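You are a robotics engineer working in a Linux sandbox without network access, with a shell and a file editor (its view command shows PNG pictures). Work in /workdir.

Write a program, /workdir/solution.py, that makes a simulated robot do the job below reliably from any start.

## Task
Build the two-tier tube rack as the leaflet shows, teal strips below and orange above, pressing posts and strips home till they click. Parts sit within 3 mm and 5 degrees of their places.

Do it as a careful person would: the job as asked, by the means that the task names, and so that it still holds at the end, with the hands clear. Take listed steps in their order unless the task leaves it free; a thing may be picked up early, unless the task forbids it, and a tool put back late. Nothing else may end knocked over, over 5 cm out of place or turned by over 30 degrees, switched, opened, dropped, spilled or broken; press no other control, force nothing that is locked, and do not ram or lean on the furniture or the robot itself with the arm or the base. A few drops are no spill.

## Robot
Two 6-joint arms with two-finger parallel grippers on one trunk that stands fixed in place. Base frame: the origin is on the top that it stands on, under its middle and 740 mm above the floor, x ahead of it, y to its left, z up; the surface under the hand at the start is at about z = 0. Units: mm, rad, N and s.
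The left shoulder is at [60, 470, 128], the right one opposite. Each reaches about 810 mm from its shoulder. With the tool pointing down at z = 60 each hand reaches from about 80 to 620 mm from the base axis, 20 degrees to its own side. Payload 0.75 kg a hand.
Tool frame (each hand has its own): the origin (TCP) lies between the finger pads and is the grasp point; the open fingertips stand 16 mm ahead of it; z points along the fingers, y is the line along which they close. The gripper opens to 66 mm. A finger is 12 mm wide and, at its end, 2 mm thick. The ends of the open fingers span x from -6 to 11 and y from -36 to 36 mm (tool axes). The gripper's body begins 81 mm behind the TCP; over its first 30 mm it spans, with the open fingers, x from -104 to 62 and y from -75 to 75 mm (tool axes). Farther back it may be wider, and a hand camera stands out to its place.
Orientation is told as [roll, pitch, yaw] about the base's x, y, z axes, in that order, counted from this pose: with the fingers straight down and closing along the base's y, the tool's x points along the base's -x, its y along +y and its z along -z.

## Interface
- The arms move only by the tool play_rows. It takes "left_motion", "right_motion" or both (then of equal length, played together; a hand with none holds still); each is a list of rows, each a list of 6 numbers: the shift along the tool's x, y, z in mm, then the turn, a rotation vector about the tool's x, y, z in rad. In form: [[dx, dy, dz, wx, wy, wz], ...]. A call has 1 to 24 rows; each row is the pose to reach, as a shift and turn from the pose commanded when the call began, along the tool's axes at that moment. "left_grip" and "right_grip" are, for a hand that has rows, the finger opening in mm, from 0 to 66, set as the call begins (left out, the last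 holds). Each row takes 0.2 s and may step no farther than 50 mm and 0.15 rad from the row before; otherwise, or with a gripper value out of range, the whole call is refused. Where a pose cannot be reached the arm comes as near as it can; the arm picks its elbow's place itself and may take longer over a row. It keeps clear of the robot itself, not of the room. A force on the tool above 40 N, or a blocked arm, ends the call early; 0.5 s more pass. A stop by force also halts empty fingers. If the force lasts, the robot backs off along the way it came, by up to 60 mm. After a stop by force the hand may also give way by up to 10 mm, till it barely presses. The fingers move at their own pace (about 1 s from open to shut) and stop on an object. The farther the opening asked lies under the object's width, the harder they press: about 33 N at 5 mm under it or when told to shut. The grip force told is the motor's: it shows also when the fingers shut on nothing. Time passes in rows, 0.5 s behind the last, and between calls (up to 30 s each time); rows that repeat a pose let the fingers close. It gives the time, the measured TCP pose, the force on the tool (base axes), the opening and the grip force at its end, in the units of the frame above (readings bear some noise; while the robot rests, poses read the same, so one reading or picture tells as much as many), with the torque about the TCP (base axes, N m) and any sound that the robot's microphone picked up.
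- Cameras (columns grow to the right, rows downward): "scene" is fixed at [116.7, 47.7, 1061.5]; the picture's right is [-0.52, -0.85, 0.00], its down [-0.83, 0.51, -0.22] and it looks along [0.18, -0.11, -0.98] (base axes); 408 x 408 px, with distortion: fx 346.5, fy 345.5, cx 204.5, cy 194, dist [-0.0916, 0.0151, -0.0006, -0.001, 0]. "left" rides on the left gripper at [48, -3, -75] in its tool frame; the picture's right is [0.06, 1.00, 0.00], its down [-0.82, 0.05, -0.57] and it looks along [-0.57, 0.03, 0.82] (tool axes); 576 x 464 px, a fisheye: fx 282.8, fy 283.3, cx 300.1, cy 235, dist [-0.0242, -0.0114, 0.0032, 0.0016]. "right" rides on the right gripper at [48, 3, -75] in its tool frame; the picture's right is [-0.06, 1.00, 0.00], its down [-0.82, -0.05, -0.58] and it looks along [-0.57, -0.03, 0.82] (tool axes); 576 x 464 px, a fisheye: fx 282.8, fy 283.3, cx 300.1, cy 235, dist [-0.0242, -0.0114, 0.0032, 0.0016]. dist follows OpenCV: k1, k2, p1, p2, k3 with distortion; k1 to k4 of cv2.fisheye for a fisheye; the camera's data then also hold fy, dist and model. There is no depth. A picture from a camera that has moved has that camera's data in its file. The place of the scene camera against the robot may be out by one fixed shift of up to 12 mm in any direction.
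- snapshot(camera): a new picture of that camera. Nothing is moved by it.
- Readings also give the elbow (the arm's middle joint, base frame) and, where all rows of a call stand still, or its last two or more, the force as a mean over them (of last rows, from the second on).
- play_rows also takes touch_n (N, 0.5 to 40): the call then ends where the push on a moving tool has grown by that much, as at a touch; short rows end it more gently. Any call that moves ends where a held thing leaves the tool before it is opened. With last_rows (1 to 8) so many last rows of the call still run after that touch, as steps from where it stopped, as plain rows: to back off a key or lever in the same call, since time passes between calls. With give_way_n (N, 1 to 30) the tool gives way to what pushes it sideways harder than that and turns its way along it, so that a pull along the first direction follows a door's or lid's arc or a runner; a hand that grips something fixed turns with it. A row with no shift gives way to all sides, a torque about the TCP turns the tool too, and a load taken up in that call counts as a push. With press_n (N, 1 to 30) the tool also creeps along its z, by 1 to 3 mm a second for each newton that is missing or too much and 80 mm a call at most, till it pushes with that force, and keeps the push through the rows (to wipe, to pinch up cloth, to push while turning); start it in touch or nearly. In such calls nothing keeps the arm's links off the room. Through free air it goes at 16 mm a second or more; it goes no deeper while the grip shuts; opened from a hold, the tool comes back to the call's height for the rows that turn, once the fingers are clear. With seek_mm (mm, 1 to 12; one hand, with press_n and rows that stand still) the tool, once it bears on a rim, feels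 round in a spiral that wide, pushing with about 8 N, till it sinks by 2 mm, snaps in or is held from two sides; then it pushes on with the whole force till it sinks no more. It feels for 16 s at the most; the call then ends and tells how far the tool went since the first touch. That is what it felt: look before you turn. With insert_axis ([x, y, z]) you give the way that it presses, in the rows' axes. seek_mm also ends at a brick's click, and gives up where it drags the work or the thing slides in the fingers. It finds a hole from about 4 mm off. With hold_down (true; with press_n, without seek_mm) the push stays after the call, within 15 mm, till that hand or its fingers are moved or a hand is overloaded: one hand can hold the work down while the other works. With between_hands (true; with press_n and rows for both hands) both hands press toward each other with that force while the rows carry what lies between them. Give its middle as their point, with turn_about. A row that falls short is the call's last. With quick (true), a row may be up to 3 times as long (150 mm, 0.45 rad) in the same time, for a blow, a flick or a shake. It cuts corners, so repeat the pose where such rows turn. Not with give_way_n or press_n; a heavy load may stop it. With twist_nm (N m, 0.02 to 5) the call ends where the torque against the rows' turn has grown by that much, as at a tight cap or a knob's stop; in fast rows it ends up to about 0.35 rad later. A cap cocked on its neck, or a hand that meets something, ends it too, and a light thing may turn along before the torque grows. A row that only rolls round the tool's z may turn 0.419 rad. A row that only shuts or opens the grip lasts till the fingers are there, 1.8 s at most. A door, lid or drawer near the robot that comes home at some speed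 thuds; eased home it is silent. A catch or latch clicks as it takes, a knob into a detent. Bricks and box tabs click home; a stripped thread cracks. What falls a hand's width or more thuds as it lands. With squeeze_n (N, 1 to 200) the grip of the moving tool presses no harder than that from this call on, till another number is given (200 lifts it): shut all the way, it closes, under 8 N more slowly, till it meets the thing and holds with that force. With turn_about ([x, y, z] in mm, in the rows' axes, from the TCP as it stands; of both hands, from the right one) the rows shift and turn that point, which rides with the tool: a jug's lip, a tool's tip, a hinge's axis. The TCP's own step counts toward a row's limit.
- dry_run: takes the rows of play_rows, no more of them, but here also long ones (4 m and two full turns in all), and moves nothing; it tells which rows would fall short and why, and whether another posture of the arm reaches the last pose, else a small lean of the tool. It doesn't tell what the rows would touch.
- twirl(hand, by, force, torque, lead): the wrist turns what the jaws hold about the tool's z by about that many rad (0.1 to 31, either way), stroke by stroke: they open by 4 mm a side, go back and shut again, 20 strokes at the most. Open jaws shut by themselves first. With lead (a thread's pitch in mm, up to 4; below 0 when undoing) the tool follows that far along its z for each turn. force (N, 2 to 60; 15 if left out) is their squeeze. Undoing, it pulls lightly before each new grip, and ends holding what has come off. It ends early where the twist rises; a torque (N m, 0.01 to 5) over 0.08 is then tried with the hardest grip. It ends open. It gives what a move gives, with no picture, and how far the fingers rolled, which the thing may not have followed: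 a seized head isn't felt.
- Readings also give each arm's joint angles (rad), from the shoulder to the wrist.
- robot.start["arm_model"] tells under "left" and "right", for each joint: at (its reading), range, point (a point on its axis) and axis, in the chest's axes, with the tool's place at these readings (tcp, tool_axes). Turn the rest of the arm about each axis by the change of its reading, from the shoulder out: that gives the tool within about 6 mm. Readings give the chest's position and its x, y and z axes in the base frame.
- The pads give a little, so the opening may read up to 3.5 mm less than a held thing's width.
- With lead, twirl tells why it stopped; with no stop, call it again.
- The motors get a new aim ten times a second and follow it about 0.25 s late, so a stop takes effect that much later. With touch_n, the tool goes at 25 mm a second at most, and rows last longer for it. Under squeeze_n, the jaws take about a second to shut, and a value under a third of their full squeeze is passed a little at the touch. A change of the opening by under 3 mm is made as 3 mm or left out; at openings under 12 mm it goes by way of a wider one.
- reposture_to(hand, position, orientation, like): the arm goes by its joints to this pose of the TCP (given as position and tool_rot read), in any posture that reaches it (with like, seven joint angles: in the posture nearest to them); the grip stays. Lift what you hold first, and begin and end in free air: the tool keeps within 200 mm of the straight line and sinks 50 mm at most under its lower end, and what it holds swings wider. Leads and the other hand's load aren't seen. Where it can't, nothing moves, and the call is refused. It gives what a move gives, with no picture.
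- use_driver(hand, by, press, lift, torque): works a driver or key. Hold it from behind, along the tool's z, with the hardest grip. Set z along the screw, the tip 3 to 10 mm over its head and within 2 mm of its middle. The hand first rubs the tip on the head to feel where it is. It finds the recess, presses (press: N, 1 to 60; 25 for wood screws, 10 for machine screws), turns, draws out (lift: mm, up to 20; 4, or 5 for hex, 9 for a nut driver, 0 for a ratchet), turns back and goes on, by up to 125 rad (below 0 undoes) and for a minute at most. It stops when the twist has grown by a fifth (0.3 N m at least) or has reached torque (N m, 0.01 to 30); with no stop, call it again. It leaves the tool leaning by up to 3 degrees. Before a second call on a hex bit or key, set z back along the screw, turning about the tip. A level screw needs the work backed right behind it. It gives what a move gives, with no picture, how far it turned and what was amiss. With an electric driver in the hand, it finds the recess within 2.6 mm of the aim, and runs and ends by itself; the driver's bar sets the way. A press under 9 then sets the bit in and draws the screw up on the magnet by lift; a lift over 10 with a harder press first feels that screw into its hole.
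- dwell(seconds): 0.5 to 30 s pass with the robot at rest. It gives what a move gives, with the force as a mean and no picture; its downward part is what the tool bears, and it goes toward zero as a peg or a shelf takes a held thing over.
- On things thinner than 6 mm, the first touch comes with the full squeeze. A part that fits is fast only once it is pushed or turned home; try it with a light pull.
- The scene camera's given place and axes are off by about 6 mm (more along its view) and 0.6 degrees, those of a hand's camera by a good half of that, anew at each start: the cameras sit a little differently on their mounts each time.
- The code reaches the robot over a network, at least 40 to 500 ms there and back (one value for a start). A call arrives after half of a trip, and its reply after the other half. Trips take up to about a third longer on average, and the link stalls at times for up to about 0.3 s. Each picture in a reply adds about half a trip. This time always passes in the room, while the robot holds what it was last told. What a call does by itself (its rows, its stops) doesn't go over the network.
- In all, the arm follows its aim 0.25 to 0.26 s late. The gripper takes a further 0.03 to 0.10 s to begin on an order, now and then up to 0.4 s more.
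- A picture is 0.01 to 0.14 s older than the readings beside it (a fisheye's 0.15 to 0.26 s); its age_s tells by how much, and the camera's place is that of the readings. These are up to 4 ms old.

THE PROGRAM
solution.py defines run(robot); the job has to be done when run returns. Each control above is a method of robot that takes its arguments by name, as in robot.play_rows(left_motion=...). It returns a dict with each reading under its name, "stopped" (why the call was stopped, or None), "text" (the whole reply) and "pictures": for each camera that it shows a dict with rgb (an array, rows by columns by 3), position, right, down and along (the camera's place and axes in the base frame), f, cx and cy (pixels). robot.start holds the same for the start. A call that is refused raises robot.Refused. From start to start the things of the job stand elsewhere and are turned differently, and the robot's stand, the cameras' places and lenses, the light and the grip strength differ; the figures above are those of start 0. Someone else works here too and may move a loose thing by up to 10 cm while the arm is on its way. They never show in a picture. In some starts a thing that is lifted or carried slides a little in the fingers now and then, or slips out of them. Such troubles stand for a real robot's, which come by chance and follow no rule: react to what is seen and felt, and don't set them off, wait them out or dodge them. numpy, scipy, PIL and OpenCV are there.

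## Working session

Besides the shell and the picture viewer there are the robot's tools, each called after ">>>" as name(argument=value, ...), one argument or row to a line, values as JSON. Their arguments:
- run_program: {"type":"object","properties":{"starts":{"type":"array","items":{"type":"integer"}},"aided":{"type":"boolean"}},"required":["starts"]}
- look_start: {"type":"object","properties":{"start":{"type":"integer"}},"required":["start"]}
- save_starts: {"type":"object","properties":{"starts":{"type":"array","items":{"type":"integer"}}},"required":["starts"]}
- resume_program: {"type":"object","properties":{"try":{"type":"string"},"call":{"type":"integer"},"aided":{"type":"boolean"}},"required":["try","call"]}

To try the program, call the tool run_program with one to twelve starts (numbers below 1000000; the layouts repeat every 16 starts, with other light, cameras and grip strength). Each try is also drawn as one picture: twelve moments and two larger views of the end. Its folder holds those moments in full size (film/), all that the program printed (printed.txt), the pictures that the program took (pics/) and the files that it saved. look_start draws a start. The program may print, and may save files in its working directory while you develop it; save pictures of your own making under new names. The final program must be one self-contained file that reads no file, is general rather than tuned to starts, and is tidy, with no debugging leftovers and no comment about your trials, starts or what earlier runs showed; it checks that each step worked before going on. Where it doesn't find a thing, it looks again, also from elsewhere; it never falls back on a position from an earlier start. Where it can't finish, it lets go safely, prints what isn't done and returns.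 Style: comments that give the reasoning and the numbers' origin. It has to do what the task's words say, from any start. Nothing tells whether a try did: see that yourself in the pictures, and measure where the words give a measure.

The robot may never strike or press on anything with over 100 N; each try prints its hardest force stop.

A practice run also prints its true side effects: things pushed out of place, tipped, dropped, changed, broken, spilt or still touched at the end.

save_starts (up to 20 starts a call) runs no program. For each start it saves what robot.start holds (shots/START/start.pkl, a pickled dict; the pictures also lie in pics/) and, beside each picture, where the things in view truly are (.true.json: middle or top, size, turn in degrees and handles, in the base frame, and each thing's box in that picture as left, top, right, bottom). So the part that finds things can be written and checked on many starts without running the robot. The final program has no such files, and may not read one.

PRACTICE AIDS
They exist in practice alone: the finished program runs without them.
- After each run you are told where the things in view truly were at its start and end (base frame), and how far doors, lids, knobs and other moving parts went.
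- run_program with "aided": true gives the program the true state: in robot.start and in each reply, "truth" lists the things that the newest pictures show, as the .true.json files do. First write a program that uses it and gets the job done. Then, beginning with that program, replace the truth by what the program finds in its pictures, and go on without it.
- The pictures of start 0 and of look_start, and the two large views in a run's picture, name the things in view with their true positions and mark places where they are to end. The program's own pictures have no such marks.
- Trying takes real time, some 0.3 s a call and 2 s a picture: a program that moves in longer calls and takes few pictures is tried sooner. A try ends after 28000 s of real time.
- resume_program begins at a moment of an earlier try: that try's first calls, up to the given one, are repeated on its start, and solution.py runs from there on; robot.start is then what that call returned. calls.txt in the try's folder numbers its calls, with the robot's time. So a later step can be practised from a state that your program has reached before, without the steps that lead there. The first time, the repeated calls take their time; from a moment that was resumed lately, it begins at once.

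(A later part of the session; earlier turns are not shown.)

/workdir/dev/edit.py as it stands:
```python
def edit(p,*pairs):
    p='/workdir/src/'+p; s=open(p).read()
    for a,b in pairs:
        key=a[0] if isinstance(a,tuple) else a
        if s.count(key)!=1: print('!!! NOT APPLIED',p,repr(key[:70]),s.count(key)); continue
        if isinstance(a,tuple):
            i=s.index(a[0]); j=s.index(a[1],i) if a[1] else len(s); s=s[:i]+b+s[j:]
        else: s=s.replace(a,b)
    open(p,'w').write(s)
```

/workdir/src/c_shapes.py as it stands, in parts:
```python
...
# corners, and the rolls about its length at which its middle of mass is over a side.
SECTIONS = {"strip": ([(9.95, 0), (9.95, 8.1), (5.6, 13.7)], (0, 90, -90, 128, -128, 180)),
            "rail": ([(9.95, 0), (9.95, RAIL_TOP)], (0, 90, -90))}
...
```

```bash
cd /workdir; cat src/d_arm.py
```

```text
# ---------------------------------------------------------------- the arms
# Six joints: waist, shoulder (from upright), elbow (from stretched), forearm roll, wrist pitch, wrist roll.
# Lengths and ranges come from the robot's arm model; the ranges are kept clear of the stops, of the
# stretched elbow and of the straight wrist, where small moves of the tool need large ones of the joints.

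UPPER_ARM, FOREARM, HAND = 305.9, 300.0, 199.8
ARM_KINK = 0.1974       # the upper arm is L-shaped: its chord leans this much at a reading of 0
JOINT_LOW = np.array([-2.2, -1.2, 0.36, -1.9, 0.25, -2.9])
JOINT_HIGH = np.array([2.2, 1.33, 2.6, 1.9, 2.08, 2.9])
COMMAND_LOW, COMMAND_HIGH = JOINT_LOW - [0.1, 0.1, 0.16, 0.1, 0.15, 0.1], JOINT_HIGH + 0.08
DOWN = np.diag([-1.0, 1.0, -1.0])       # the tool's axes at roll = pitch = yaw = 0
SIGN = {"left": 1, "right": -1}
SHOULDER, SINK_STEP = np.eye(6)[1], 0.0065
BEARING = 12.0      # N upward: more than the joints' friction shows, so the hand stands on something


def shoulder_of(side):
    return np.array([60.0, 470.0 * SIGN[side], 128.0])


def chain(shoulder, q):
    """The elbow, the wrist, the joints' axes and the tool's pose."""
    waist = rot_z(q[0])
    upper, fore = waist @ rot_y(q[1]), waist @ rot_y(q[1] + q[2])
    hand = fore @ rot_z(q[3]) @ rot_y(q[4]) @ rot_z(q[5])
    elbow = shoulder + UPPER_ARM * upper[:, 2]
    wrist = elbow + FOREARM * fore[:, 2]
    axes = np.array([Z, waist[:, 1], waist[:, 1], fore[:, 2], (fore @ rot_z(q[3]))[:, 1], hand[:, 2]])
    return elbow, wrist, axes, pose(wrist + HAND * hand[:, 2], hand)


def tool_at(shoulder, q):
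    return chain(shoulder, q)[3]


def jacobian(shoulder, q, point):
    """How a point carried by the tool shifts and how the tool turns with each joint, in base axes."""
    elbow, wrist, axes, _ = chain(shoulder, q)
    return np.r_[np.cross(axes, point - np.array([shoulder, shoulder, elbow, wrist, wrist, wrist])).T, axes.T]


def joints_for(shoulder, T):
    """The elbow-up joint angles for a tool pose, or for many; out of reach, the elbow comes out stretched."""
    wrist = T[..., :3, 3] - HAND * T[..., :3, 2] - shoulder
    x, y, z = np.moveaxis(wrist, -1, 0)
    elbow = np.arccos(np.clip((x * x + y * y + z * z - UPPER_ARM ** 2 - FOREARM ** 2) / (2 * UPPER_ARM * FOREARM), -1, 1))
    waist = np.arctan2(y, x)
    lean = np.arctan2(np.hypot(x, y), z) - np.arctan2(FOREARM * np.sin(elbow), UPPER_ARM + FOREARM * np.cos(elbow))
    along, across = pointing(waist, lean + elbow), pointing(waist + np.pi / 2, np.pi / 2 + 0 * waist)
    M = np.stack([np.cross(across, along), across, along], -2) @ T[..., :3, :3]
    return np.stack([waist, lean, elbow, np.arctan2(M[..., 1, 2], M[..., 0, 2]), np.arccos(np.clip(M[..., 2, 2], -1, 1)),
                     np.arctan2(M[..., 2, 1], -M[..., 2, 0])], -1)


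def pointing(azimuth, lean):
    return np.stack([np.cos(azimuth) * np.sin(lean), np.sin(azimuth) * np.sin(lean), np.cos(lean)], -1)


def between(A, B, share):
    """A pose on the straight way from A to B."""
    return nudged(A, share * step_to(A, B))


class Calibration:
    """A Kalman filter for what the motors' readings leave out, and for where the rack stands.

    Each arm has six joint offsets, a fixed error at the tool, and a further one that drifts as the arm
    travels. Every picture of the rack measures the camera against the rack and so corrects them all.
    """

    OFFSETS = np.array([0.02, 0.025, 0.03, 0.04, 0.05, 0.05])       # "mostly 2 to 6 degrees" in all
    FIXED = np.array([1.5, 1.0, 1.5, 0.005, 0.005, 0.005])          # the camera mount's turn is about 0.3 degrees
    DRIFT = np.array([0.9, 0.9, 0.9, 0.003, 0.003, 0.003])          # what a fit of the above leaves over
    RACK = slice(36, 39)

    def __init__(self):
        self.state = np.zeros(39)
        self.cov = spread(*np.tile(np.r_[self.OFFSETS, self.FIXED, self.DRIFT], 2), 15, 15, 0.04)

    def part(self, side, index):
        first = 6 * index + (0 if side == "left" else 18)
        return slice(first, first + 6)

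    def offsets(self, side):
        return self.state[self.part(side, 0)]

    def tool_error(self, side):
        return nudged(np.eye(4), self.state[self.part(side, 1)] + self.state[self.part(side, 2)])

    @property
    def rack(self):
        x, y, yaw = self.state[self.RACK]
        return pose((x, y, 0), rot_z(yaw))

    def set_rack(self, place, sigmas):
        self.state[self.RACK] = place[0, 3], place[1, 3], np.arctan2(place[1, 0], place[0, 0])
        self.cov[self.RACK] = self.cov[:, self.RACK] = 0
        self.loosen_rack(sigmas)

    def loosen_rack(self, sigmas):
        self.cov[self.RACK, self.RACK] += spread(*sigmas)

    def travelled(self, side, distance):
        kept, drift = np.exp(-distance / 400), self.part(side, 2)
        self.state[drift] *= kept
        self.cov[drift] *= kept
        self.cov[:, drift] *= kept
        self.cov[drift, drift] += spread(*self.DRIFT) * (1 - kept ** 2)

    def sensitivity(self, arm, q, with_rack):
        """How the state moves the arm's camera, as a step along the camera's axes."""
        tool = arm.true_pose(q)
        camera = tool @ arm.mount
        back = np.kron(np.eye(2), camera[:3, :3].T)

        def carried_by(T):
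            axes = T[:3, :3].T
            return back @ np.block([[axes.T, np.cross(axes, camera[:3, 3] - T[:3, 3]).T], [np.zeros((3, 3)), axes.T]])

        H = np.zeros((6, 39))
        H[:, self.part(arm.side, 0)] = back @ jacobian(arm.shoulder, q + self.offsets(arm.side), camera[:3, 3])
        H[:, self.part(arm.side, 1)] = H[:, self.part(arm.side, 2)] = carried_by(tool)
        if with_rack:
            H[:, self.RACK] = -carried_by(pose(self.rack[:3, 3]))[:, [0, 1, 5]]
        return H

    def camera_cov(self, arm, q, with_rack):
        H = self.sensitivity(arm, q, with_rack)
        return H @ self.cov @ H.T + spread(0.15, 0.15, 0.15, 0.0007, 0.0007, 0.0007)    # the readings' noise

    def learn(self, arm, q, camera, cov):
        """Takes over a camera pose (against the rack) that was fitted with camera_cov as its prior."""
        prior = self.camera_cov(arm, q, True)
        gain = self.cov @ self.sensitivity(arm, q, True).T @ np.linalg.inv(prior)
        self.state = self.state + gain @ step_to(arm.true_pose(q) @ arm.mount, camera)
        self.cov = self.cov + gain @ (cov - prior) @ gain.T


class Setback(Exception):
    """Something went wrong that another attempt may put right."""


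class Arm:
    """Moves one arm by its joint readings, making up for the joints' sag and friction.

    A joint comes to rest at command + sag - friction * direction; both are estimated from every move.
    """

    FRICTION = np.array([0.0045, 0.013, 0.012, 0.003, 0.003, 0.003])    # half the dead band seen at reversals
    STIFFNESS = np.array([43e3, 265e3, 227e3, 100e3, 80e3, 10e3])        # N mm/rad: torque readings against lag

    def __init__(self, robot, side, calibration):
        self.robot, self.side, self.calibration = robot, side, calibration
        self.shoulder = shoulder_of(side)
        self.clicked = False
        self.wall = 110.0 if side == "right" else np.inf    # from the shoulder; the survey measures it
        self.note(robot.start)
        self.command, self.load = self.q.copy(), None       # the load's place is in tool axes
        self.direction, self.white = np.zeros(6), np.zeros(2)
        self.play = np.column_stack([[0, 0.012, 0.007, 0, 0, 0], self.FRICTION])
        self.play_cov = np.array([spread(0.006, 0.3 * f) for f in self.FRICTION])
        self.lens = Picture(robot.start["pictures"][side])
        self.mount = self.read_mount = inverse(self.read_pose(robot.start)) @ self.lens.place
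        self.mount_support = 0.4
        self.find_fingers(self.lens)

    def read_pose(self, reply):
        return pose(reply[self.side + "_position"],
                    Rotation.from_euler("xyz", reply[self.side + "_tool_rot"]).as_matrix() @ DOWN)

    def note(self, reply):
        self.reply = reply
        # The pose and the joint angles are read with noise of their own, about 0.2 mm each: take the mean.
        k, angles = -SIGN[self.side], np.array(reply[self.side + "_joint angles"])[[0, 1, 3, 4, 5, 6]]
        by_angles = angles * [k, 1, 1, k, 1, k] + [0, ARM_KINK, -ARM_KINK, 0, 0, 0]
        by_pose = joints_for(self.shoulder, self.read_pose(reply))
        self.q = (by_angles + by_pose) / 2 if np.abs(by_pose - by_angles).max() < 0.02 else by_angles
        self.opening = reply[self.side + "_grip_width"]
        self.force = np.array(reply[self.side + "_ft_force"], float)
        self.clicked |= "heard: snap" in reply.get("text", "")

    def true_pose(self, q=None):
        q = self.q if q is None else q
        return tool_at(self.shoulder, q + self.calibration.offsets(self.side)) @ self.calibration.tool_error(self.side)

    def joints(self, T):
        """The readings at which the tool truly has this pose."""
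        flange = T @ inverse(self.calibration.tool_error(self.side))
        return joints_for(self.shoulder, flange) - self.calibration.offsets(self.side)

    def elbow_room(self, q):
        """A folded arm's upper link, 100 mm wide, sticks out backward: it nears the wall as the waist turns inward."""
        lean, inward = q[..., 1] - ARM_KINK, -SIGN[self.side] * q[..., 0]
        return self.wall - (20 * np.cos(lean) - 300 * np.sin(lean)) * np.sin(inward) - 50 * np.abs(np.cos(inward))

    def off_wall(self, q):
        """The upper link brought forward till it is clear of the wall; the hand keeps its direction and rises."""
        while self.elbow_room(q) < 0 and q[1] < ARM_KINK:
            q = q + [0, 0.01, -0.01, 0, 0, 0]
        return q

    def slack(self, q):
        """How far the joints are from the nearest end of their ranges, or from the wall, in rad."""
        return np.minimum(np.minimum(q - JOINT_LOW, JOINT_HIGH - q).min(-1), self.elbow_room(q) / 100)

    def take_command(self):
        """Rows count from the commanded pose, which no reading tells; a move to a stated pose makes it known."""
        for rise in (0, 15, 40):        # it is refused close to the robot's own body
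            self.command = np.clip(self.joints(shifted(self.true_pose(), rise * Z)) - self.play[:, 0], COMMAND_LOW, COMMAND_HIGH)
            T = tool_at(self.shoulder, self.command)
            try:
                return self.note(self.robot.reposture_to(
                    hand=self.side, position=T[:3, 3].tolist(), like=list(self.reply[self.side + "_joint angles"]),
                    orientation=Rotation.from_matrix(T[:3, :3] @ DOWN).as_euler("xyz").tolist()))
            except self.robot.Refused:
                self.command = self.q - self.play[:, 0]

    def send(self, commands, grip=None, **options):
        """Plays commanded joint angles as rows, split where a row would be too long. False if they fell short."""
        way, last = [], self.command
        for q in np.clip(commands, COMMAND_LOW, COMMAND_HIGH):
            way += list(self.in_rows(last, q, 46, 0.14))
            last = q
        if grip is not None:
            options[self.side + "_grip"] = float(grip)
        for first in range(0, len(way), 24):
            chunk, start, before = way[first:first + 24], tool_at(self.shoulder, self.command), self.q
            options[self.side + "_motion"] = [step_to(start, tool_at(self.shoulder, q)).tolist() for q in chunk]
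            self.note(self.robot.play_rows(**options))
            self.calibration.travelled(self.side, np.abs(self.q - before) @ [400, 500, 400, 150, 200, 150])
            self.command = chunk[-1]
            if self.reply["stopped"]:
                self.command = self.q.copy()
                raise Setback(self.reply["stopped"])
            if self.load and self.opening < 5:
                raise Setback("the part has slipped out of the fingers")
            if "out of reach" in self.reply["text"]:
                self.take_command()
                return False
        return True

    def follow(self, targets, grip=None, hold=0, free=True, **options):
        """Leads the readings through the targets. A joint that hardly has to move is left to its friction."""
        commands, before, last = [], self.q, self.q
        for q in targets:
            self.direction = np.sign(q - last) * (np.abs(q - last) > 0.0008)
            last = np.where(self.direction != 0, q, last)
            commands.append(last - self.play[:, 0] + self.direction * self.play[:, 1])
        done = self.send(commands + commands[-1:] * hold, grip, **options)
        if done and free:
            self.learn_play(self.direction != 0, self.q - before)
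        return done

    def learn_play(self, driven, moved):
        for j in np.flatnonzero(driven):
            # The sag goes with the posture. A joint that stuck shows only that its friction is at least the lag.
            self.play_cov[j, 0, 0] += min(0.02 * np.abs(moved[[1, 2, j]]).sum(), 0.006) ** 2 + 0.0007 ** 2
            stuck = 0.0015 * (abs(moved[j]) < 0.0007)
            h = np.array([1, -self.direction[j]])
            gain = self.play_cov[j] @ h / (h @ self.play_cov[j] @ h + 0.0013 ** 2)
            self.play[j] += gain * (self.q[j] - self.command[j] - stuck * self.direction[j] - h @ self.play[j])
            self.play_cov[j] -= np.outer(gain, h @ self.play_cov[j])

    def in_rows(self, start, goal, shift, turn):
        """Joint angles up to the goal, all turning evenly, in as few rows as keep within this shift and turn."""
        for count in range(1, 120):
            way = np.linspace(start, goal, count + 1)
            poses = [tool_at(self.shoulder, q) for q in way]
            steps = (step_to(a, b) for a, b in zip(poses, poses[1:]))
            if all(np.linalg.norm(s[:3]) < shift and np.linalg.norm(s[3:]) < turn for s in steps):
                break
        return way[1:]

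    def swing_way(self, start, goal):
        return [self.off_wall(q) for q in self.in_rows(start, goal, 42, 0.13)]

    def line(self, T, pace=25.0, **options):
        """Straight to a true pose, by `pace` mm a row."""
        start = self.true_pose()
        step = step_to(start, T)
        count = int(max(np.linalg.norm(step[:3]), 300 * np.linalg.norm(step[3:])) / pace) + 1
        return self.follow([self.joints(between(start, T, (i + 1) / count)) for i in range(count)], **options)

    def settle(self, T, points, tolerance, tries=5, most_force=np.inf):
        """Corrects till the given points of the tool's frame are within tolerance (per base axis) of their aims."""
        for attempt in range(tries + 1):
            miss = apply(T, points) - apply(self.true_pose(), points)
            if np.linalg.norm(miss / tolerance, axis=1).max() < 1:
                return True
            if attempt == tries or self.force[2] > most_force or not self.line(T, hold=1):
                return False

    def poised(self, q):
        """The command that leaves the joints at these readings, the shoulder just about to move down."""
        return q - self.play[:, 0] + SHOULDER * self.play[1, 1]

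    def rates(self, point, q=None):
        """How a point (base axes) that the tool carries moves with each joint."""
        return jacobian(self.shoulder, (self.q if q is None else q) + self.calibration.offsets(self.side), point)[:3]

    def sink(self, point, most):
        """Lowers a point (base axes) till it meets something, by `most` mm at the most.

        The shoulder moves alone: were the other joints driven too, they would push the hand aside once it is
        stopped. A step is about 3 mm, and a touch ends with a push of 3 to 8 N.
        """
        rest, drop = self.q, -self.rates(point)[2]
        for count in range(1, int(most / drop[1] / SINK_STEP) + 2):
            before = self.q
            self.send([self.poised(rest) + SHOULDER * SINK_STEP * count] * 2)
            say("        sink", round(drop @ (self.q - before), 1), round(drop[1] * SINK_STEP, 1), self.force[2])
            # The first step may be spent on taking up the friction.
            if count > 1 and drop @ (self.q - before) < 0.4 * drop[1] * SINK_STEP or self.clicked:
                return

    def press(self, rest, point, forces):
        """From the readings `rest`, pushes straight down at a point (base axes) with each force in turn, a row for each.

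        The joints are springs: each is commanded past its reading by its share of the load, so the hand stays put.
        """
        self.send([self.poised(rest) - force * self.rates(point, rest)[2] / self.STIFFNESS for force in forces])

    def grip(self, opening, rows=1, **options):
        return self.send([self.command] * rows, opening, **options)

    def snapshot(self):
        data = self.robot.snapshot(camera=self.side)["pictures"][self.side]
        if self.mount_support < 0.85 and not self.load:
            self.find_fingers(Picture(data))
        return Shot(data, self)

    def find_fingers(self, picture):
        """The camera sits several mm off its stated place; the picture that shows the fingers best tells by how much."""
        body = Body(fingers(self.opening), inverse(self.read_mount), spread(4, 4, 4, 0.005, 0.005, 0.005), carried=True)
        align(picture, np.eye(4), np.zeros((6, 6)), [body], searches=3)
        if body.support > self.mount_support:
            self.mount, self.mount_support = inverse(body.place), body.support
```

```bash
cd /workdir; sed -n '52,230p' runs/021_start51/debug.txt | cut -c1-170 | grep -v "rack \|load\|rod "; ls runs/021_start51 | head -50 | tr '\n' ' '; ls runs/021_start51/pics | wc -l
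```

```text
43   candidate post 0.82 0.19 [ 144. -249.   71.]
43   candidate post 0.81 0.38 [ 241. -185.   71.]
43   candidate post 0.81 0.25 [ 216. -295.   71.]
43   candidate post 0.79 0.35 [ 329. -195.   71.]
43   candidate post 0.79 0.24 [ 300. -341.   71.]
43   candidate post 0.79 0.28 [ 257. -215.   71.]
43   candidate post 0.78 0.26 [ 278. -255.   71.]
43   candidate tube 0.78 0.61 [391. 126.   9.]
43   candidate tube 0.77 0.34 [393.  94.   9.]
43   candidate post 0.76 0.2 [ 311. -208.   71.]
43   candidate post 0.75 0.21 [ 297. -101.   71.]
43   candidate post 0.75 0.16 [ 184. -264.   71.]
43   candidate post 0.75 0.34 [ 156. -211.   71.]
43   candidate post 0.74 0.28 [ 347. -332.   71.]
43   candidate tube 0.73 0.28 [ 463. -589.    9.]
43   candidate post 0.73 0.21 [ 288. -207.   71.]
43   candidate post 0.72 0.27 [ 302. -309.   71.]
43   candidate post 0.72 0.18 [ 183. -284.   71.]
43   candidate post 0.71 0.17 [ 320. -244.   71.]
43   candidate post 0.71 0.22 [ 296. -139.   71.]
43   candidate rail 0.7 0.33 [398. 304.  -0.]
43   candidate tube 0.7 0.36 [399. -91.  -3.]
43   candidate post 0.69 0.18 [317. -43.  71.]
43   candidate post 0.68 0.27 [230. 144.  71.]
43   candidate post 0.68 0.33 [ 349. -358.   71.]
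43   candidate post 0.67 0.17 [295. -43.  71.]
43   candidate post 0.66 0.13 [333.  -5.  71.]
43   candidate post 0.66 0.26 [ 222. -273.   71.]
43   candidate tube 0.66 0.33 [385. -82.  11.]
43   candidate post 0.66 0.16 [318.   4.  71.]
43   candidate post 0.65 0.18 [ 138. -267.   71.]
43   candidate post 0.65 0.42 [ 325. -129.   71.]
43   candidate post 0.64 0.19 [ 334. -295.   71.]
43   candidate post 0.64 0.39 [396. 217.  71.]
43   candidate post 0.64 0.09 [ 299. -123.   71.]
43   candidate post 0.63 0.46 [26. 74. 71.]
43   candidate rail 0.63 0.34 [191. 171.  -0.]
43   candidate post 0.63 0.39 [467.  18.  71.]
43   candidate tube 0.63 0.42 [ 390. -115.   11.]
43   candidate post 0.63 0.18 [375.   9.  71.]
43   candidate post 0.61 0.32 [ 73. -64.  71.]
43   candidate post 0.61 0.11 [429. 357.  71.]
43   candidate post 0.6 0.22 [441. 284.  71.]
43   candidate post 0.59 0.14 [ 347. -131.   71.]
43   candidate post 0.59 0.41 [441. 207.  71.]
43   candidate post 0.59 0.23 [439. 305.  71.]
43   candidate post 0.58 0.09 [231. -72.  71.]
43   candidate post 0.58 0.14 [355.   8.  71.]
43   candidate post 0.58 0.16 [259. 145.  71.]
43   candidate post 0.58 0.45 [573. 467.  71.]
43   candidate post 0.58 0.25 [274. 233.  71.]
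43   candidate post 0.57 0.2 [310. 291.  71.]
43   candidate post 0.57 0.26 [393. 298.  71.]
43   candidate post 0.57 0.14 [439.  21.  71.]
43   candidate post 0.56 0.15 [ 371. -435.   71.]
43   candidate post 0.56 0.21 [418.  11.  71.]
43   candidate post 0.56 0.25 [337. -98.  71.]
43   candidate post 0.56 0.2 [407.  -2.  71.]
43   candidate post 0.56 0.16 [335. -41.  71.]
43   candidate post 0.55 0.32 [323. 212.  71.]
43   candidate post 0.55 0.29 [443. 266.  71.]
43   candidate post 0.55 0.28 [598. 514.  71.]
43   candidate post 0.55 0.17 [429. 338.  71.]
43   candidate post 0.55 0.17 [552. 474.  71.]
43   candidate post 0.55 0.21 [ 53. -27.  71.]
43   candidate post 0.54 0.33 [523. -47.  71.]
43   candidate post 0.54 0.3 [329. 143.  71.]
43   candidate post 0.54 0.15 [395.  10.  71.]
43   candidate post 0.54 0.33 [291. 140.  71.]
43   candidate post 0.54 0.17 [551. 492.  71.]
43   candidate post 0.53 0.2 [391. 387.  71.]
43   candidate post 0.53 0.12 [364.  -5.  71.]
43   candidate post 0.52 0.15 [267. 308.  71.]
43   candidate post 0.52 0.14 [398. 322.  71.]
43   candidate post 0.52 0.33 [74. 11. 71.]
43   candidate post 0.51 0.25 [361. 216.  71.]
43   candidate post 0.51 0.21 [221. -99.  71.]
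43   candidate post 0.51 0.3 [314. 146.  71.]
43   candidate post 0.51 0.27 [ 525. -119.   71.]
43   candidate post 0.51 0.38 [576. -80.  71.]
43   candidate post 0.5 0.31 [507. -98.  71.]
43   candidate tube 0.5 0.2 [401. -89.  -0.]
43   candidate post 0.5 0.24 [237.  13.  71.]
43   candidate post 0.49 0.28 [568.  -2.  71.]
43   candidate rail 0.48 0.31 [566. 149.   0.]
43   candidate post 0.48 0.33 [308. 388.  71.]
43   candidate post 0.47 0.28 [412. 152.  71.]
43   candidate post 0.46 0.46 [ 570. -166.   71.]
43   candidate tube 0.46 0.2 [409. -86.  11.]
43   candidate post 0.45 0.32 [581. 487.  71.]
43   candidate rail 0.44 0.3 [397. 318.   0.]
43   candidate rail 0.42 0.25 [189. 193.  -0.]
43   candidate rail 0.41 0.32 [192. 172.  -0.]
43   candidate tube 0.4 0.21 [400.  99.  11.]
43   candidate orange strip 0.39 0.09 [ 564. -416.    0.]
43   candidate orange strip 0.35 0.07 [ 563. -441.    0.]
43   candidate rail 0.35 0.33 [-24. 527.   1.]
43   candidate rail 0.34 0.22 [196. 197.  -0.]
43   candidate teal strip 0.33 0.1 [ 511. -111.   -0.]
43   candidate rail 0.33 0.21 [575.  63.   0.]
43 checkpoint 0 cpu 32
45       edges 114 0.88
45     refit 0.94 [-0.4  0.2 -0.4] [ 538.3 -119.7   -1.2] [ 0.4 -0.7]
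47       edges 114 0.86
47     refit 0.95 [ 0.2 -0.5  0.1] [ 538.5 -120.2   -1.1] [ 0.5 -1. ]
50     at grasp [1.  0.3 0.7] [2.2 0.3 3.2] 16.5
51     closed 11.0 29.6 [0.5 1.1 0.4]
52 DROP teal strip 66 0.6746648748992107 36
60     outline [1929, 2556]
60   candidate teal strip 0.87 0.79 [155. -37.   0.]
65     rests -128 [5175 4039 3992 4816 5743 5008] [153.9 -39.    0. ]
72     tipped [ -0.3 -12.8  19.8] [  0.  -13.1  19.3] [-3.6 12.1  1.4]
77     rests -90 [1792 2543 3353 2503 2447 1577] [172.5 -41.9   0. ]
81     tipped [  2.1 -16.1  17.8] [  0.  -15.8  18.6] [-3.9 13.7 -0.8]
86     rests 0 [5647 3819 4059 5401 4448 5373] [199.2 -44.4   0. ]
88       edges 114 0.92
88     refit 0.97 [-1.3 -0.6  3. ] [198.  -44.9   3. ] [-0.  -0.3]
90       edges 106 0.94
90     refit 0.89 [ 0.1  0.7 -0.5] [198.1 -44.2   2.5] [ 0.2 -0.8]
94     at grasp [-0.6 -0.5 -0.4] [0.3 0.4 6.6] 17.0
95     closed 11.0 30.1 [-0.6 -0.6 -0.3]
96 DROP teal strip 82 6.023398905524614 36
106   candidate teal strip 0.93 0.88 [166.   4.  -1.]
112     rests 180 [5941 3503 3426 5369 5557 6128] [164.8  -0.3  -0.8]
116     tipped [-2.1 11.2 18.2] [ 0.  13.5 16.3] [-1.6 10.   3.3]
121     rests 180 [5910 3403 3509 5410 5628 5962] [157.3 -10.4  -0.8]
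127     tipped [ 1.  12.8 15.2] [ 0.  13.5 16.3] [-1.8 10.   0.9]
132     rests 180 [6081 3288 3309 5399 5737 6235] [145.1 -27.   -0.9]
135     tipped [ 0.5 12.  15.7] [ 0.  13.5 16.3] [-0.9 10.6 -0.2]
140     rests 180 [5864 3719 3765 5178 5528 5892] [134.6 -41.2  -0.9]
144     tipped [ 0.5 12.3 14.3] [ 0.  13.5 16.3] [-1.1  9.5  0.7]
147       edges 114 0.92
147     refit 0.92 [-3.1 -4.7  4.8] [124.  -56.    3.9] [ 0.7 -0.9]
150       edges 107 0.96
150     refit 0.92 [-0.6  0.9 -0.5] [123.4 -55.1   3.3] [ 0.6 -1.5]
156     at grasp [-0.2 -0.4  0.1] [-0.5  3.2  4. ] 16.5
157     closed 11.0 30.4 [ 0.1 -1.3 -0.2]
158 DROP teal strip 75 1.3433439154459743 36
166   candidate teal strip 0.94 0.61 [195. -13.   0.]
calls.txt debug.txt film film.png fit0088_0.jpg fit0090_0.jpg fit0147_0.jpg fit0150_0.jpg fit0183_0.jpg fit0185_0.jpg fit0202_0.jpg fit0204_0.jpg log.pkl pics printed.txt solution.py state0.pkl 120
```

```bash
cd /workdir; awk '$1>=158' runs/021_start51/debug.txt | cut -c1-170 | grep -v "rack \|load\|rod "; echo; awk '$1>=103' runs/021_start57/debug.txt | cut -c1-170 | grep -v "rack \|load\|rod \|edges"; cat dev/mont.py; ls runs/021_start51/pics | tail -22 | tr '\n' ' '
```

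```text
158 DROP teal strip 75 1.3433439154459743 36
166   candidate teal strip 0.94 0.61 [195. -13.   0.]
172     rests 128 [5054 4209 4178 5796 4697 4959] [192.2 -16.1   0.4]
176     tipped [ 0.6 14.8 21.2] [ 0.  13.1 19.3] [-3.   9.5  2.1]
181     rests 0 [5930 3705 3706 5182 5506 5864] [180.9 -31.1   0.4]
183       edges 114 0.96
183     refit 0.87 [0.6 0.3 2.5] [181.4 -30.8   2.9] [-0. -1.]
185       edges 105 0.93
185     refit 0.88 [-0.1 -0.  -0.3] [181.3 -30.8   2.6] [-0.1 -1.2]
189     at grasp [0.3 0.1 0.2] [0.5 2.6 3.3] 16.8
190     closed 11.0 30.0 [-0.2 -0.8 -0.3]
191 DROP teal strip 80 2.0664631404679725 36
200     outline [1496, 2043]
200   candidate teal strip 0.7 0.62 [181. -27.   0.]
202       edges 144 0.7
202     refit 0.9 [0.6 1.7 0.4] [ 172.2 -240.7    1.4] [ 0.2 -0.3]
204       edges 113 0.77
204     refit 0.71 [ 0.2  1.4 -0.7] [ 172.4 -239.3    0.8] [-0.1 -0.2]
207     at grasp [ 0.3 -0.1 -0.3] [ 1.  -0.6  4.4] 33.0
208     closed 19.0 29.5 [-0.  -1.  -1.1]
209 DROP rail 79 1.3733653839122517 30
216     outline [4056, 6074]
216   candidate rail 0.61 1.27 [ 235. -247.    0.]
216 end cpu 45 MB 263

103 DROP teal strip 76 10.025473195146272 8
104   #STOP stopped in row 6 (left hand): the held thing left the tool; the commanded pose is now the measured one ['stopped in row 6 (left hand): the held thing left the
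104 SETBACK stopped in row 6 (left hand): the held thing left the tool; the commanded pose is now the measured one
109   candidate teal strip 0.92 0.89 [153.  36.  -0.]
113     rests 0 [4225 2698 2782 3952 3656 3929] [153.8  34.8  -0.3]
115     refit 0.92 [-1.2  0.3  0.7] [152.6  35.1   0.4] [ 0.3 -1. ]
117     refit 0.91 [ 0.2  0.1 -0.1] [152.8  35.2   0.3] [ 0.2 -1.3]
119     at grasp [-0.5 -0.3 -0.3] [ 0.4 -2.8  5.5] 16.4
120     closed 10.8 32.8 [-0.2 -1.  -0.3]
121 DROP teal strip 80 4.051193854853198 8
129   candidate teal strip 0.92 0.89 [536. 386.  -1.]
134     rests 0 [5711 3472 3531 5233 5260 5330] [536.8 385.2  -0.9]
136     refit -0.2 [ 0.8  0.5 -0. ] [537.6 385.7  -0.9] [ 0.3 -0.2]
136 SETBACK a teal strip is no longer where it was
141   candidate teal strip 0.94 0.86 [601. 446.  -1.]
145     rests 0 [6050 3517 3782 5763 4922 5918] [600.7 444.7  -0.5]
147     refit 0.9 [ 0.3  1.  -2.1] [601.  445.7  -2.6] [ 0.4 -1.3]
150     refit 0.9 [-0.4  0.6 -0.2] [600.6 446.3  -2.8] [-0.1 -1.7]
152     at grasp [ 0.6 -0.1 -0.3] [4.1 0.2 6.4] 16.6
153     closed 10.8 33.2 [ 1.3 -0.4 -0. ]
154 DROP teal strip 77 2.6934541337516915 8
165   candidate teal strip 0.82 0.4 [590. 421.   0.]
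168     refit 0.75 [-1.  -1.  -0.3] [ 435.2 -286.2    0. ] [-0.2 -0.4]
170     refit 0.74 [ 0.6 -0.1 -0.2] [ 435.7 -286.3   -0.1] [-0.2  0.7]
172     at grasp [0.5 0.3 0.3] [1.6 0.5 2.9] 32.8
173     closed 19.2 33.2 [1.  0.5 0.2]
174 DROP rail 73 28.57362090459533 2
177   #STOP None ["right hand out of reach, approached as far as the arm can: row 3 (row 3: the arm would meet the robot's body; short by 27.0 mm and 0.017 rad)"]
186   candidate rail 0.95 0.65 [332. -35.   1.]
186     outline [-4992]
186   candidate rail 0.56 -1.25 [409. 273.   0.]
186 end cpu 44 MB 261
import sys
from PIL import Image, ImageDraw
def mont(files,out,scale=1.5,cols=2,crop=None):
    ims=[Image.open(f).convert('RGB') for f in files]
    if crop: ims=[i.crop(crop) for i in ims]
    w=int(max(i.width for i in ims)*scale);h=int(max(i.height for i in ims)*scale)
    W=Image.new('RGB',(w*cols,h*((len(ims)+cols-1)//cols)))
    for k,i in enumerate(ims):
        j=i.resize((int(i.width*scale),int(i.height*scale)),Image.LANCZOS)
        ImageDraw.Draw(j).text((3,3),files[k].split('/')[-1],fill=(255,255,0))
        W.paste(j,((k%cols)*w,(k//cols)*h))
    W.save(out)
if __name__=='__main__':
    import argparse
    a=argparse.ArgumentParser(); a.add_argument('files',nargs='+'); a.add_argument('-o',default='/workdir/pics/m.png'); a.add_argument('-s',type=float,default=1.5); a.add_argument('-c',type=int,default=2); a.add_argument('--crop',type=int,nargs=4)
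    a=a.parse_args(); mont(a.files,a.o,a.s,a.c,a.crop)
203_left.json 203_left.png 210_left.json 210_left.png 212_left.json 212_left.png 214_left.json 214_left.png 216_left.json 216_left.png 231_right.json 231_right.png 233_right.json 233_right.png 235_right.json 235_right.png 237_right.json 237_right.png 248_right.json 248_right.png 250_right.json 250_right.png 
```

```bash
cd /workdir; cat src/f_plan.py
```

```text
# ---------------------------------------------------------------- keeping clear

def disc(radius):
    return cv2.getStructuringElement(cv2.MORPH_ELLIPSE, (2 * int(radius / CELL) + 1,) * 2)


def cells_of(points):
    return np.clip(np.rint((points[..., :2] - GROUND[0, 0]) / CELL).astype(int), 0, np.array(GROUND.shape[:2]) - 1)


def paint(heights, a, b, half):
    """Raises the heights within `half` of the line from a to b to that line."""
    a, b = np.asarray(a, float), np.asarray(b, float)
    low, high = cells_of(np.minimum(a, b) - half), cells_of(np.maximum(a, b) + half) + 1
    window = np.s_[low[0]:high[0], low[1]:high[1]]
    offset, along = GROUND[window] - a[:2], (b - a)[:2]
    share = np.clip(offset @ along / (along @ along + 1e-6), 0, 1)
    near = np.linalg.norm(offset - share[..., None] * along, axis=-1) <= half
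    heights[window] = np.maximum(heights[window], near * (a[2] + share * (b[2] - a[2])))


def paint_thing(heights, kind, place):
    half = LENGTH[kind] / 2
    if abs(place[2, 0]) > 0.8:
        top = apply(place, np.sign(place[2, 0]) * half * X)
        paint(heights, top, top, 7)
    elif kind in RODS:
        paint(heights, *apply(place, [(-half, 0, 0), (half, 0, 0)]) + 5 * Z, 5.5)
    else:
        low = (half - 9, 9.5, RAIL_TOP) if kind == "rail" else (half - 9, 9.5, 8.1)
        high = (PIN_Y, 3, 34) if kind == "rail" else (23, 5, 13.7)
        for x, width, top in (low, high):
            paint(heights, *apply(place, [(-x, 0, top), (x, 0, top)]), width)


def furniture(views):
    """The heights of walls, leaflet and the robot's own feet, and where wood (cradles, post block) stands."""
    bare, wood, seen = np.zeros((3,) + GROUND.shape[:2], np.float32)
    for view in views:
        _, red, blue, valid = np.moveaxis(cv2.blur(view.image, (5, 5)), -1, 0)
        valid = valid > 0.99
        bare[view.crop] += valid & ((red + blue < -0.06) & (red - blue < 0.2) | (red > 0.45))   # or an orange strip
        wood[view.crop] += valid & (red > 0.1) & (blue < -0.25) & (red < 0.45)
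        seen[view.crop] += valid
    bare = cv2.morphologyEx((bare > 0.3 * seen).astype(np.uint8), cv2.MORPH_OPEN, disc(8))
    bare = cv2.morphologyEx(bare, cv2.MORPH_CLOSE, disc(16)) > 0
    wood = cv2.morphologyEx((wood > 0.45 * seen).astype(np.uint8), cv2.MORPH_OPEN, disc(6))
    x, y = np.moveaxis(GROUND, -1, 0)
    # Where the green table ends ahead, a leaflet leans back; where it ends at a side, something tall stands.
    last_x = np.where(bare, x, 520).max(0, initial=520)
    heights = np.clip(1.6 * (x - last_x), 0, 300).astype(np.float32)
    heights[y < np.where(bare, y, -570).min(1, keepdims=True, initial=-570)] = 600
    heights[(y > 530) & (x > 250)] = 350
    paint(heights, (0, 0, 600), (-60, 0, 600), 50)      # the pole between the arms
    for side in SIGN:
        foot = shoulder_of(side) * [1, 1, 0]
        paint(heights, foot + 14 * Z, foot + 14 * Z, 108)
        paint(heights, foot + 85 * Z, foot + 85 * Z, 100)
        paint(heights, foot + 170 * Z, foot + 170 * Z - 60 * X, 62)
    return heights, cv2.morphologyEx(wood, cv2.MORPH_CLOSE, disc(10)) > 0


class Relief:
    """The heights of all that stands on the table, widened by 2, 8 and 20 mm. Going straight up is always free."""

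    def __init__(self, heights):
        self.levels = [cv2.dilate(heights, disc(radius)) for radius in (2, 8, 20)]

    def depths(self, points):
        """For each set of points, how far its deepest one is under each of the three reliefs."""
        at = cells_of(points)
        at = at[..., 0] * GROUND.shape[1] + at[..., 1]
        return [np.maximum(level.ravel()[at] - np.maximum(points[..., 2], 0), 0).max(-1) for level in self.levels]

    def cost(self, points):
        touch, close, near = self.depths(points)
        return (6 * np.minimum(touch / 2, 1) + 0.3 * np.minimum(touch, 60) + 2 * np.minimum(close / 8, 1)
                + np.minimum(near / 20, 1) + 0.8 * np.maximum(0.5 - points[..., 2].min(-1), 0))


def hand_points(opening):
    """Points on the hand, in tool axes, as one hand's camera shows the other. The fingers flare backward."""
    back = np.array([0, 4, 9, 16, 26, 38, 52, 66.0])[:, None]
    parts = [np.hstack([x + dx * back, k * (opening / 2 + y + dy * back), TIP - back])
             for k in (1, -1) for x, dx in ((-1.6, -0.41), (3.3, -0.05), (8.3, 0.31)) for y, dy in ((0, 0.1), (1.7, 0.42))]
    return np.concatenate(parts + [
        grid_of([-19, -6, 8, 21], np.linspace(-75, 75, 12), [-81]),     # the crossbar that the fingers slide on
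        grid_of([-19, 21], np.linspace(-75, 75, 7), [-103]),
        grid_of([-36, 38], [-20, 0, 20], [-85, -135]),
        grid_of([-104, -90, -76, -62], [-25, -8, 8, 25], [-107]),       # the housing opposite the camera
        grid_of([-110], [-25, 0, 25], [-130]),
        grid_of([48, 66], [-12, 0, 12], [-66, -88]),                    # the camera
        grid_of([-32, 0, 32], [-34, 34], [-160, -200])])


def arm_points(arm, tools, q, carried):
    """Points carried by the tool, with some under the forearm, for a stack of tool poses and their readings."""
    elbow = arm.shoulder + UPPER_ARM * pointing(q[:, 0], q[:, 1])
    along = pointing(q[:, 0], q[:, 1] + q[:, 2])
    forearm = elbow[:, None] + np.linspace(100, FOREARM, 7)[:, None] * along[:, None] - 42 * Z
    return np.concatenate([apply(tools, carried), forearm], 1)


def strain(arm, q):
    slack = arm.slack(q)
    return np.where(slack > 0, 3 * np.maximum(1 - slack / 0.2, 0) ** 2, np.inf)


def foot_room(arm, q, carried):
    """The robot keeps its hand, as the readings place it, out of a cylinder round the arm's foot (sized by dry runs)."""
    hands = Rotation.from_euler("ZY", np.c_[q[:, 0], q[:, 1] + q[:, 2]]) * Rotation.from_euler("ZYZ", q[:, 3:])
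    wrists = UPPER_ARM * pointing(q[:, 0], q[:, 1]) + FOREARM * pointing(q[:, 0], q[:, 1] + q[:, 2])
    x, y, z = np.moveaxis(wrists[:, None] + (carried + HAND * Z) @ hands.inv().as_matrix(), -1, 0)
    return np.maximum(np.hypot(x, y) - 112, z + arm.shoulder[2] - 87).min(1)


def pose_costs(arm, tools, opening, relief, lift):
    """For tool poses that must be reached from `lift` above: a cost for lack of room and for joints near their ends."""
    q, hand = arm.joints(tools), hand_points(opening)
    cost = np.maximum(strain(arm, q), strain(arm, arm.joints(shifted(tools, lift * Z))))
    ok = np.isfinite(cost)
    if ok.any():
        cost[ok] += relief.cost(arm_points(arm, tools[ok], q[ok], hand))
    folded = ok & (q[:, 2] > 2)
    if folded.any():
        cost[folded] += 0.06 * np.maximum(18 - foot_room(arm, q[folded], hand), 0) ** 2
    return cost


# ---------------------------------------------------------------- choosing a grasp

# The width of what the fingers close on, and their opening on the way there. A strip's opening is less than its
# whole width, so the fingertips come to rest on its shoulders beside the rib.
SPAN = {"tube": (12, 24), "post": (12, 26), "teal strip": (11.2, 16.5), "orange strip": (11.2, 16.5), "rail": (19.9, 33)}
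CROSSWISE_SPAN = (55.6, 66)
LIFT = 45.0     # straight up by this much frees a part from the block, the cradle or the rack


def grasp(tilt, along, depth, height=0.0):
    """The tool in a part's axes: leaning by `tilt`, the fingers' middle line meets (along, 0, height) `depth` behind the tips."""
    R = rot_y(-tilt) @ DOWN
    return pose((along, 0, height) - R @ [3.3, 0, TIP - depth], R)


def crosswise(grasps):
    return np.abs(grasps[..., 0, 1]) > 0.5


def grasps_for(kind):
    """Tool poses in the part's axes, and what speaks against each: leaning, holding off the middle, holding shallowly."""
    found = []
    if kind == "post":
        # Held near its top, leaning to the side on which the camera still looks down at the rack. At about
        # 29 degrees the camera would look along the post and not see its lower end.
        for lean, depth in grid_of(np.radians([-12, 0, 10, 18, 39, 46, 54, 62]), [2, 9]):
            found.append((grasp(np.pi / 2 - lean, 20 - POST_LENGTH / 2, depth), ((lean - 0.15) / 0.5) ** 2 + 4 * (depth < 5)))
    for tilt in np.radians([0, 10, -10, 20, -20, 30, -30, 40, -40] if kind != "post" else []):
        corner = 5 * abs(np.sin(tilt))      # a leaning fingertip's lower corner is this far under its middle
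        if kind == "tube":
            for along, (under, shallow) in [(a, u) for a in (0, 20, -20, 40, -40, 65, -65) for u in ((9, 0), (5.2, 0.5), (3.8, 2))]:
                found.append((grasp(tilt, along, (under - corner) / np.cos(tilt)), (tilt / 0.5) ** 2 + (along / 32) ** 2 + shallow))
        else:
            # A strip is held by its rib, the tips just over its shoulders; a rail by the solid part under its pockets.
            tips, places = (3.0, (0, 14, -14, 28, -28)) if kind == "rail" else (8.7, (0, 10, -10, 18, -18))
            for along in places:
                found.append((grasp(tilt, along, 0, tips + corner), (tilt / 0.4) ** 2 + (along / 14) ** 2))
            if kind != "rail":      # along a wall there is no room for the crossbar: take the rib by its ends
                found.append((pose(rotation=rot_z(np.pi / 2)) @ grasp(tilt, 0, 0, tips + corner), 3 + (tilt / 0.4) ** 2))
    if kind == "rail":
        found += [(pose(rotation=rot_z(np.pi)) @ G, cost) for G, cost in found]
    return np.array([G for G, _ in found]), np.array([cost for _, cost in found])


def turns_for(kind):
    """The turns that leave a part as it is, and what speaks against holding it so."""
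    ends = [np.eye(3)] if kind == "rail" else [np.eye(3), rot_z(np.pi)]
    rolls = {"tube": np.radians([0, 9, -9, 18, -18, 27, -27]), "post": np.arange(24) * np.pi / 12}.get(kind, [0.0])
    return (np.array([pose(rotation=rot_x(roll) @ end) for end in ends for roll in rolls]),
            np.array([(roll / 0.25) ** 2 * (kind == "tube") for _ in ends for roll in rolls]))


GRASPS = {kind: grasps_for(kind) for kind in PIECES}
TURNS = {kind: turns_for(kind) for kind in PIECES}


def upright(kind, place):
    """A part's place; a lying rod's is rolled so that its z points up."""
    along = place[:3, 0]
    if kind not in RODS or abs(along[2]) > 0.8:
        return place
    across = unit(np.cross(Z, along))
    return pose(place[:3, 3], np.column_stack([along, across, np.cross(along, across)]))


def holds(arms, kind, place, relief, seated=False):
    """For each arm, and each grasp of a part at this place, the best of the part's equal poses: (costs, poses)."""
    (turns, dislike), grasps = TURNS[kind], GRASPS[kind][0]
    places, found = upright(kind, place) @ turns, {}
    for arm in arms:
        costs = np.full((len(grasps), len(turns)), np.inf)
        # Held crosswise, a strip could tip between the fingers as it is pressed: that only serves to lay it elsewhere.
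        for group, (_, opening) in ((~crosswise(grasps), SPAN[kind]), (crosswise(grasps) & (not seated), CROSSWISE_SPAN)):
            if group.any():
                tools = (places[None] @ grasps[group, None]).reshape(-1, 4, 4)
                costs[group] = pose_costs(arm, tools, opening, relief, LIFT).reshape(-1, len(turns)) + dislike
        found[arm] = costs.min(1), places[costs.argmin(1)]
    return found


class Plan:
    """The best way to move a part, given the holds at both ends: the arm, the grasp, and the part's two poses."""

    def __init__(self, thing, starts, ends, seat=None):
        grasps, dislike = GRASPS[thing.kind]
        costs = {arm: starts[arm][0] + ends[arm][0] + dislike + thing.misses for arm in starts}
        self.arm = min(costs, key=lambda arm: costs[arm].min())
        i = costs[self.arm].argmin()
        self.thing, self.ends, self.seat, self.cost = thing, ends, seat, costs[self.arm][i]
        self.grasp, self.source, self.target = grasps[i], starts[self.arm][1][i], ends[self.arm][1][i]
        self.width, self.opening = CROSSWISE_SPAN if crosswise(self.grasp) else SPAN[thing.kind]


# ---------------------------------------------------------------- ways and viewpoints

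def raised(arm, q, by):
    """Readings with the tool higher by so much; where the arm is too short for that, it draws the hand in."""
    T = shifted(arm.true_pose(q), by * Z)
    inward = unit((arm.shoulder - T[:3, 3]) * [1, 1, 0])
    readings = arm.joints(np.array([shifted(T, inward * d) for d in np.arange(0, 200, 4)]))
    return arm.off_wall(np.clip(readings[np.argmax(readings[:, 2] > JOINT_LOW[2])], JOINT_LOW, JOINT_HIGH))


def way_to(arm, goal, relief, carried):
    """Readings that lead up, across and down to the goal, no higher than is needed to stay well clear."""
    def swept(way):
        return arm_points(arm, np.array([arm.true_pose(q) for q in way]), np.array(way), carried)

    ends = arm.q, goal
    lows = swept(ends)[..., 2].min(1)
    # A longer way also keeps above any lying part (34 mm), for it may have been moved.
    floor = 44 if np.linalg.norm(step_to(*map(arm.true_pose, ends))[:3]) > 120 else 14
    best = None
    for level in np.arange(min(lows), 330, 20):
        up, down = [[raised(arm, q, h) for h in np.linspace(0, level - low, int((level - low) / 30) + 2)]
                    if level > low else [q] for q, low in zip(ends, lows)]
        count = int(np.abs(up[-1] - down[-1]) @ [30, 30, 25, 10, 12, 8]) + 2
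        points = swept([arm.off_wall(q) for q in np.linspace(up[-1], down[-1], count)])
        # Near a wall the ends themselves are within the margin; no height helps there.
        _, close, near = relief.depths(points - 14 * Z)
        risk = (close.max() + np.where(near < 150, near, 0).max() + max(floor - points[..., 2].min(), 0)
                + relief.depths(swept(up + down))[0].max())
        if best is None or risk < best[0] - 1:
            # The arm trails its command, so it is given a row's time to reach each corner.
            best = risk, up[1:] + up[1:][-1:] + arm.swing_way(up[-1], down[-1]) + down[1:][-1:] + down[-2::-1]
        if risk == 0:
            break
    return best[1]


def vantage(arm, points, near, relief, carried, opening, rng, distance, aim):
    """Readings close to `near` at which the camera shows most of the points; each call draws other candidates.

    It is to look along `aim`, the more strictly the longer that is.
    """
    count = 3000
    turns = Rotation.from_rotvec(rng.normal(size=(count, 3)) * rng.uniform(0.02, 0.5, (count, 1))).as_matrix()
    tools = np.tile(np.eye(4), (count, 1, 1))
    tools[:, :3, :3] = turns @ arm.true_pose(near)[:3, :3]
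    # The camera sees from 12 degrees on its own side of the tool's z to 25 on the other, and on between the fingers.
    sight = unit(np.column_stack([rng.uniform(-0.7, 0.1, count), rng.normal(0, 0.12, count), np.ones(count)]))
    ranges = distance * rng.uniform(0.8, 1.7, count)
    tools[:, :3, 3] = points.mean(0) - np.einsum("nij,nj->ni", tools[:, :3, :3], sight * ranges[:, None] + arm.mount[:3, 3])
    q = arm.joints(tools)
    ok = arm.slack(q) > 0.02
    if not ok.any():
        return None
    tools, q, ranges = tools[ok], q[ok], ranges[ok]
    cameras = tools @ arm.mount
    rays = points - cameras[:, None, :3, 3]
    uv = arm.lens.pixels(rays @ cameras[:, :3, :3])
    shown = arm.lens.inside(uv, 22) & (arm.lens.colours(uv, finger_mask(arm.lens, arm.mount, opening - 6)) == 0)
    cost = (14 * (1 - shown.mean(1)) + np.abs(q - near) @ [3, 2, 2, 2.5, 2.5, 1.5] + 2 * ranges / distance + 0.3 * strain(arm, q)
            - unit(rays.mean(1)) @ aim + 5 * relief.cost(arm_points(arm, tools, q, carried) - 22 * Z))
    return q[cost.argmin()]
```

```bash
cd /workdir; grep -B1 -h "left the tool\|slipped out" runs/01[0-9]_*/debug.txt | grep SETBACK | wc -l; for f in runs/01[0-9]_*/debug.txt; do awk -v f=$f '/ cost /{k=$2" "$3} /SETBACK.*(left the tool|slipped out)/{print f, $1, k, substr($0,index($0,"SETBACK"),45)}' $f; done; cat dev/sum.sh
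```

```text
8
runs/016_start8/debug.txt 221 tube [ SETBACK stopped in row 3 (right hand): the he
runs/018_start0/debug.txt 536 rail [9.5] SETBACK stopped in row 4 (right hand): the he
runs/019_start50/debug.txt 114 tube [-1.9 SETBACK stopped in row 3 (left hand): the hel
runs/019_start50/debug.txt 195 tube [5.5 SETBACK stopped in row 5 (left hand): the hel
runs/019_start53/debug.txt 714 orange strip SETBACK stopped in row 6 (left hand): the hel
runs/019_start53/debug.txt 768 orange strip SETBACK stopped in row 3 (left hand): the hel
runs/019_start57/debug.txt 404 rail [0. SETBACK stopped in row 4 (left hand): the hel
# dev/sum.sh RUNNUMBER : setbacks of each try
for d in /workdir/runs/$1_start*; do echo "== ${d##*_start} $(tail -1 $d/printed.txt | cut -c1-120)"; grep -E "SETBACK|#STOP|FAILED|CRASH|relay True|clearing|SLID|end cpu" $d/debug.txt | grep -v "SETBACK stopped" | sed 's/load SLID.*/SLID/' | cut -c1-100 | awk '{k=$2" "$3" "$4" "$5" "$6" "$7" "$8; if(k==p){n++; next} if(n)print "   (+"n")"; n=0; p=k; print}' | head -${2:-14}; done
```

```bash
cd /workdir; cat > dev/slips.py <<'E'
import pickle,glob,sys,numpy as np
for d in sorted(glob.glob('/workdir/runs/*')):
    if not any(d.split('/')[-1].startswith(p) for p in sys.argv[1:]): continue
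    try:
        if 'left the tool' not in open(d+'/debug.txt').read(): continue
    except: continue
    f=open(d+'/log.pkl','rb'); L=[]
    try:
        while 1:
            n,kw,r=pickle.load(f); r.pop('pictures',None); L.append((n,kw,r))
    except EOFError: pass
    for i,(n,kw,r) in enumerate(L):
        if 'left the tool' in str(r.get('stopped')):
            s='left' if 'left hand' in r['stopped'] else 'right'
            j=max(k for k in range(i) if L[k][1].get(s+'_grip')==0)
            print(d[-11:],i,i-j,r['stopped'][:18],'dt',round(r['clock']-L[j][2]['clock'],1),'d',np.round(np.array(r[s+'_position'])-L[j][2][s+'_position']),'rows',len(kw[s+'_motion']),'w',L[j][2][s+'_grip_width'],r[s+'_grip_width'],'thud' in r['text'])
E
python3 dev/slips.py 01 02
```

```text
/011_start1 296 22 stopped in row 3 ( dt 25.0 d [172. 359. -49.] rows 3 w 11.2 0.0 False
/011_start1 332 18 stopped in row 3 ( dt 24.7 d [-34. 347. -36.] rows 3 w 11.2 0.0 False
/016_start8 221 1 stopped in row 3 ( dt 1.5 d [ 1.  0. 21.] rows 4 w 9.6 0.0 False
/018_start0 536 1 stopped in row 4 ( dt 2.1 d [-1. -1. 45.] rows 4 w 19.1 0.0 False
019_start50 114 1 stopped in row 3 ( dt 1.8 d [ 0.  0. 25.] rows 4 w 10.1 0.0 False
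019_start50 195 5 stopped in row 5 ( dt 11.7 d [183.  11.  70.] rows 7 w 11.2 0.0 False
019_start53 714 2 stopped in row 6 ( dt 4.1 d [-11. -39. 142.] rows 17 w 11.0 0.0 True
019_start53 768 30 stopped in row 3 ( dt 47.0 d [-4.  0. 28.] rows 4 w 13.1 16.6 False
019_start57 404 1 stopped in row 4 ( dt 2.0 d [-1.  1. 47.] rows 4 w 19.2 0.0 False
021_start57 104 2 stopped in row 6 ( dt 4.0 d [  1.   2. 142.] rows 24 w 10.8 0.0 True
```

```bash
cd /workdir; python3 - <<'E'
exec(open('/workdir/dev/edit.py').read())
edit('c_shapes.py',("(0, 90, -90, 128, -128, 180)","(0, 90, -90, 128, -128)"))
E
cp -r src src_v5; python3 dev/build.py
```

```text
(no output)
```

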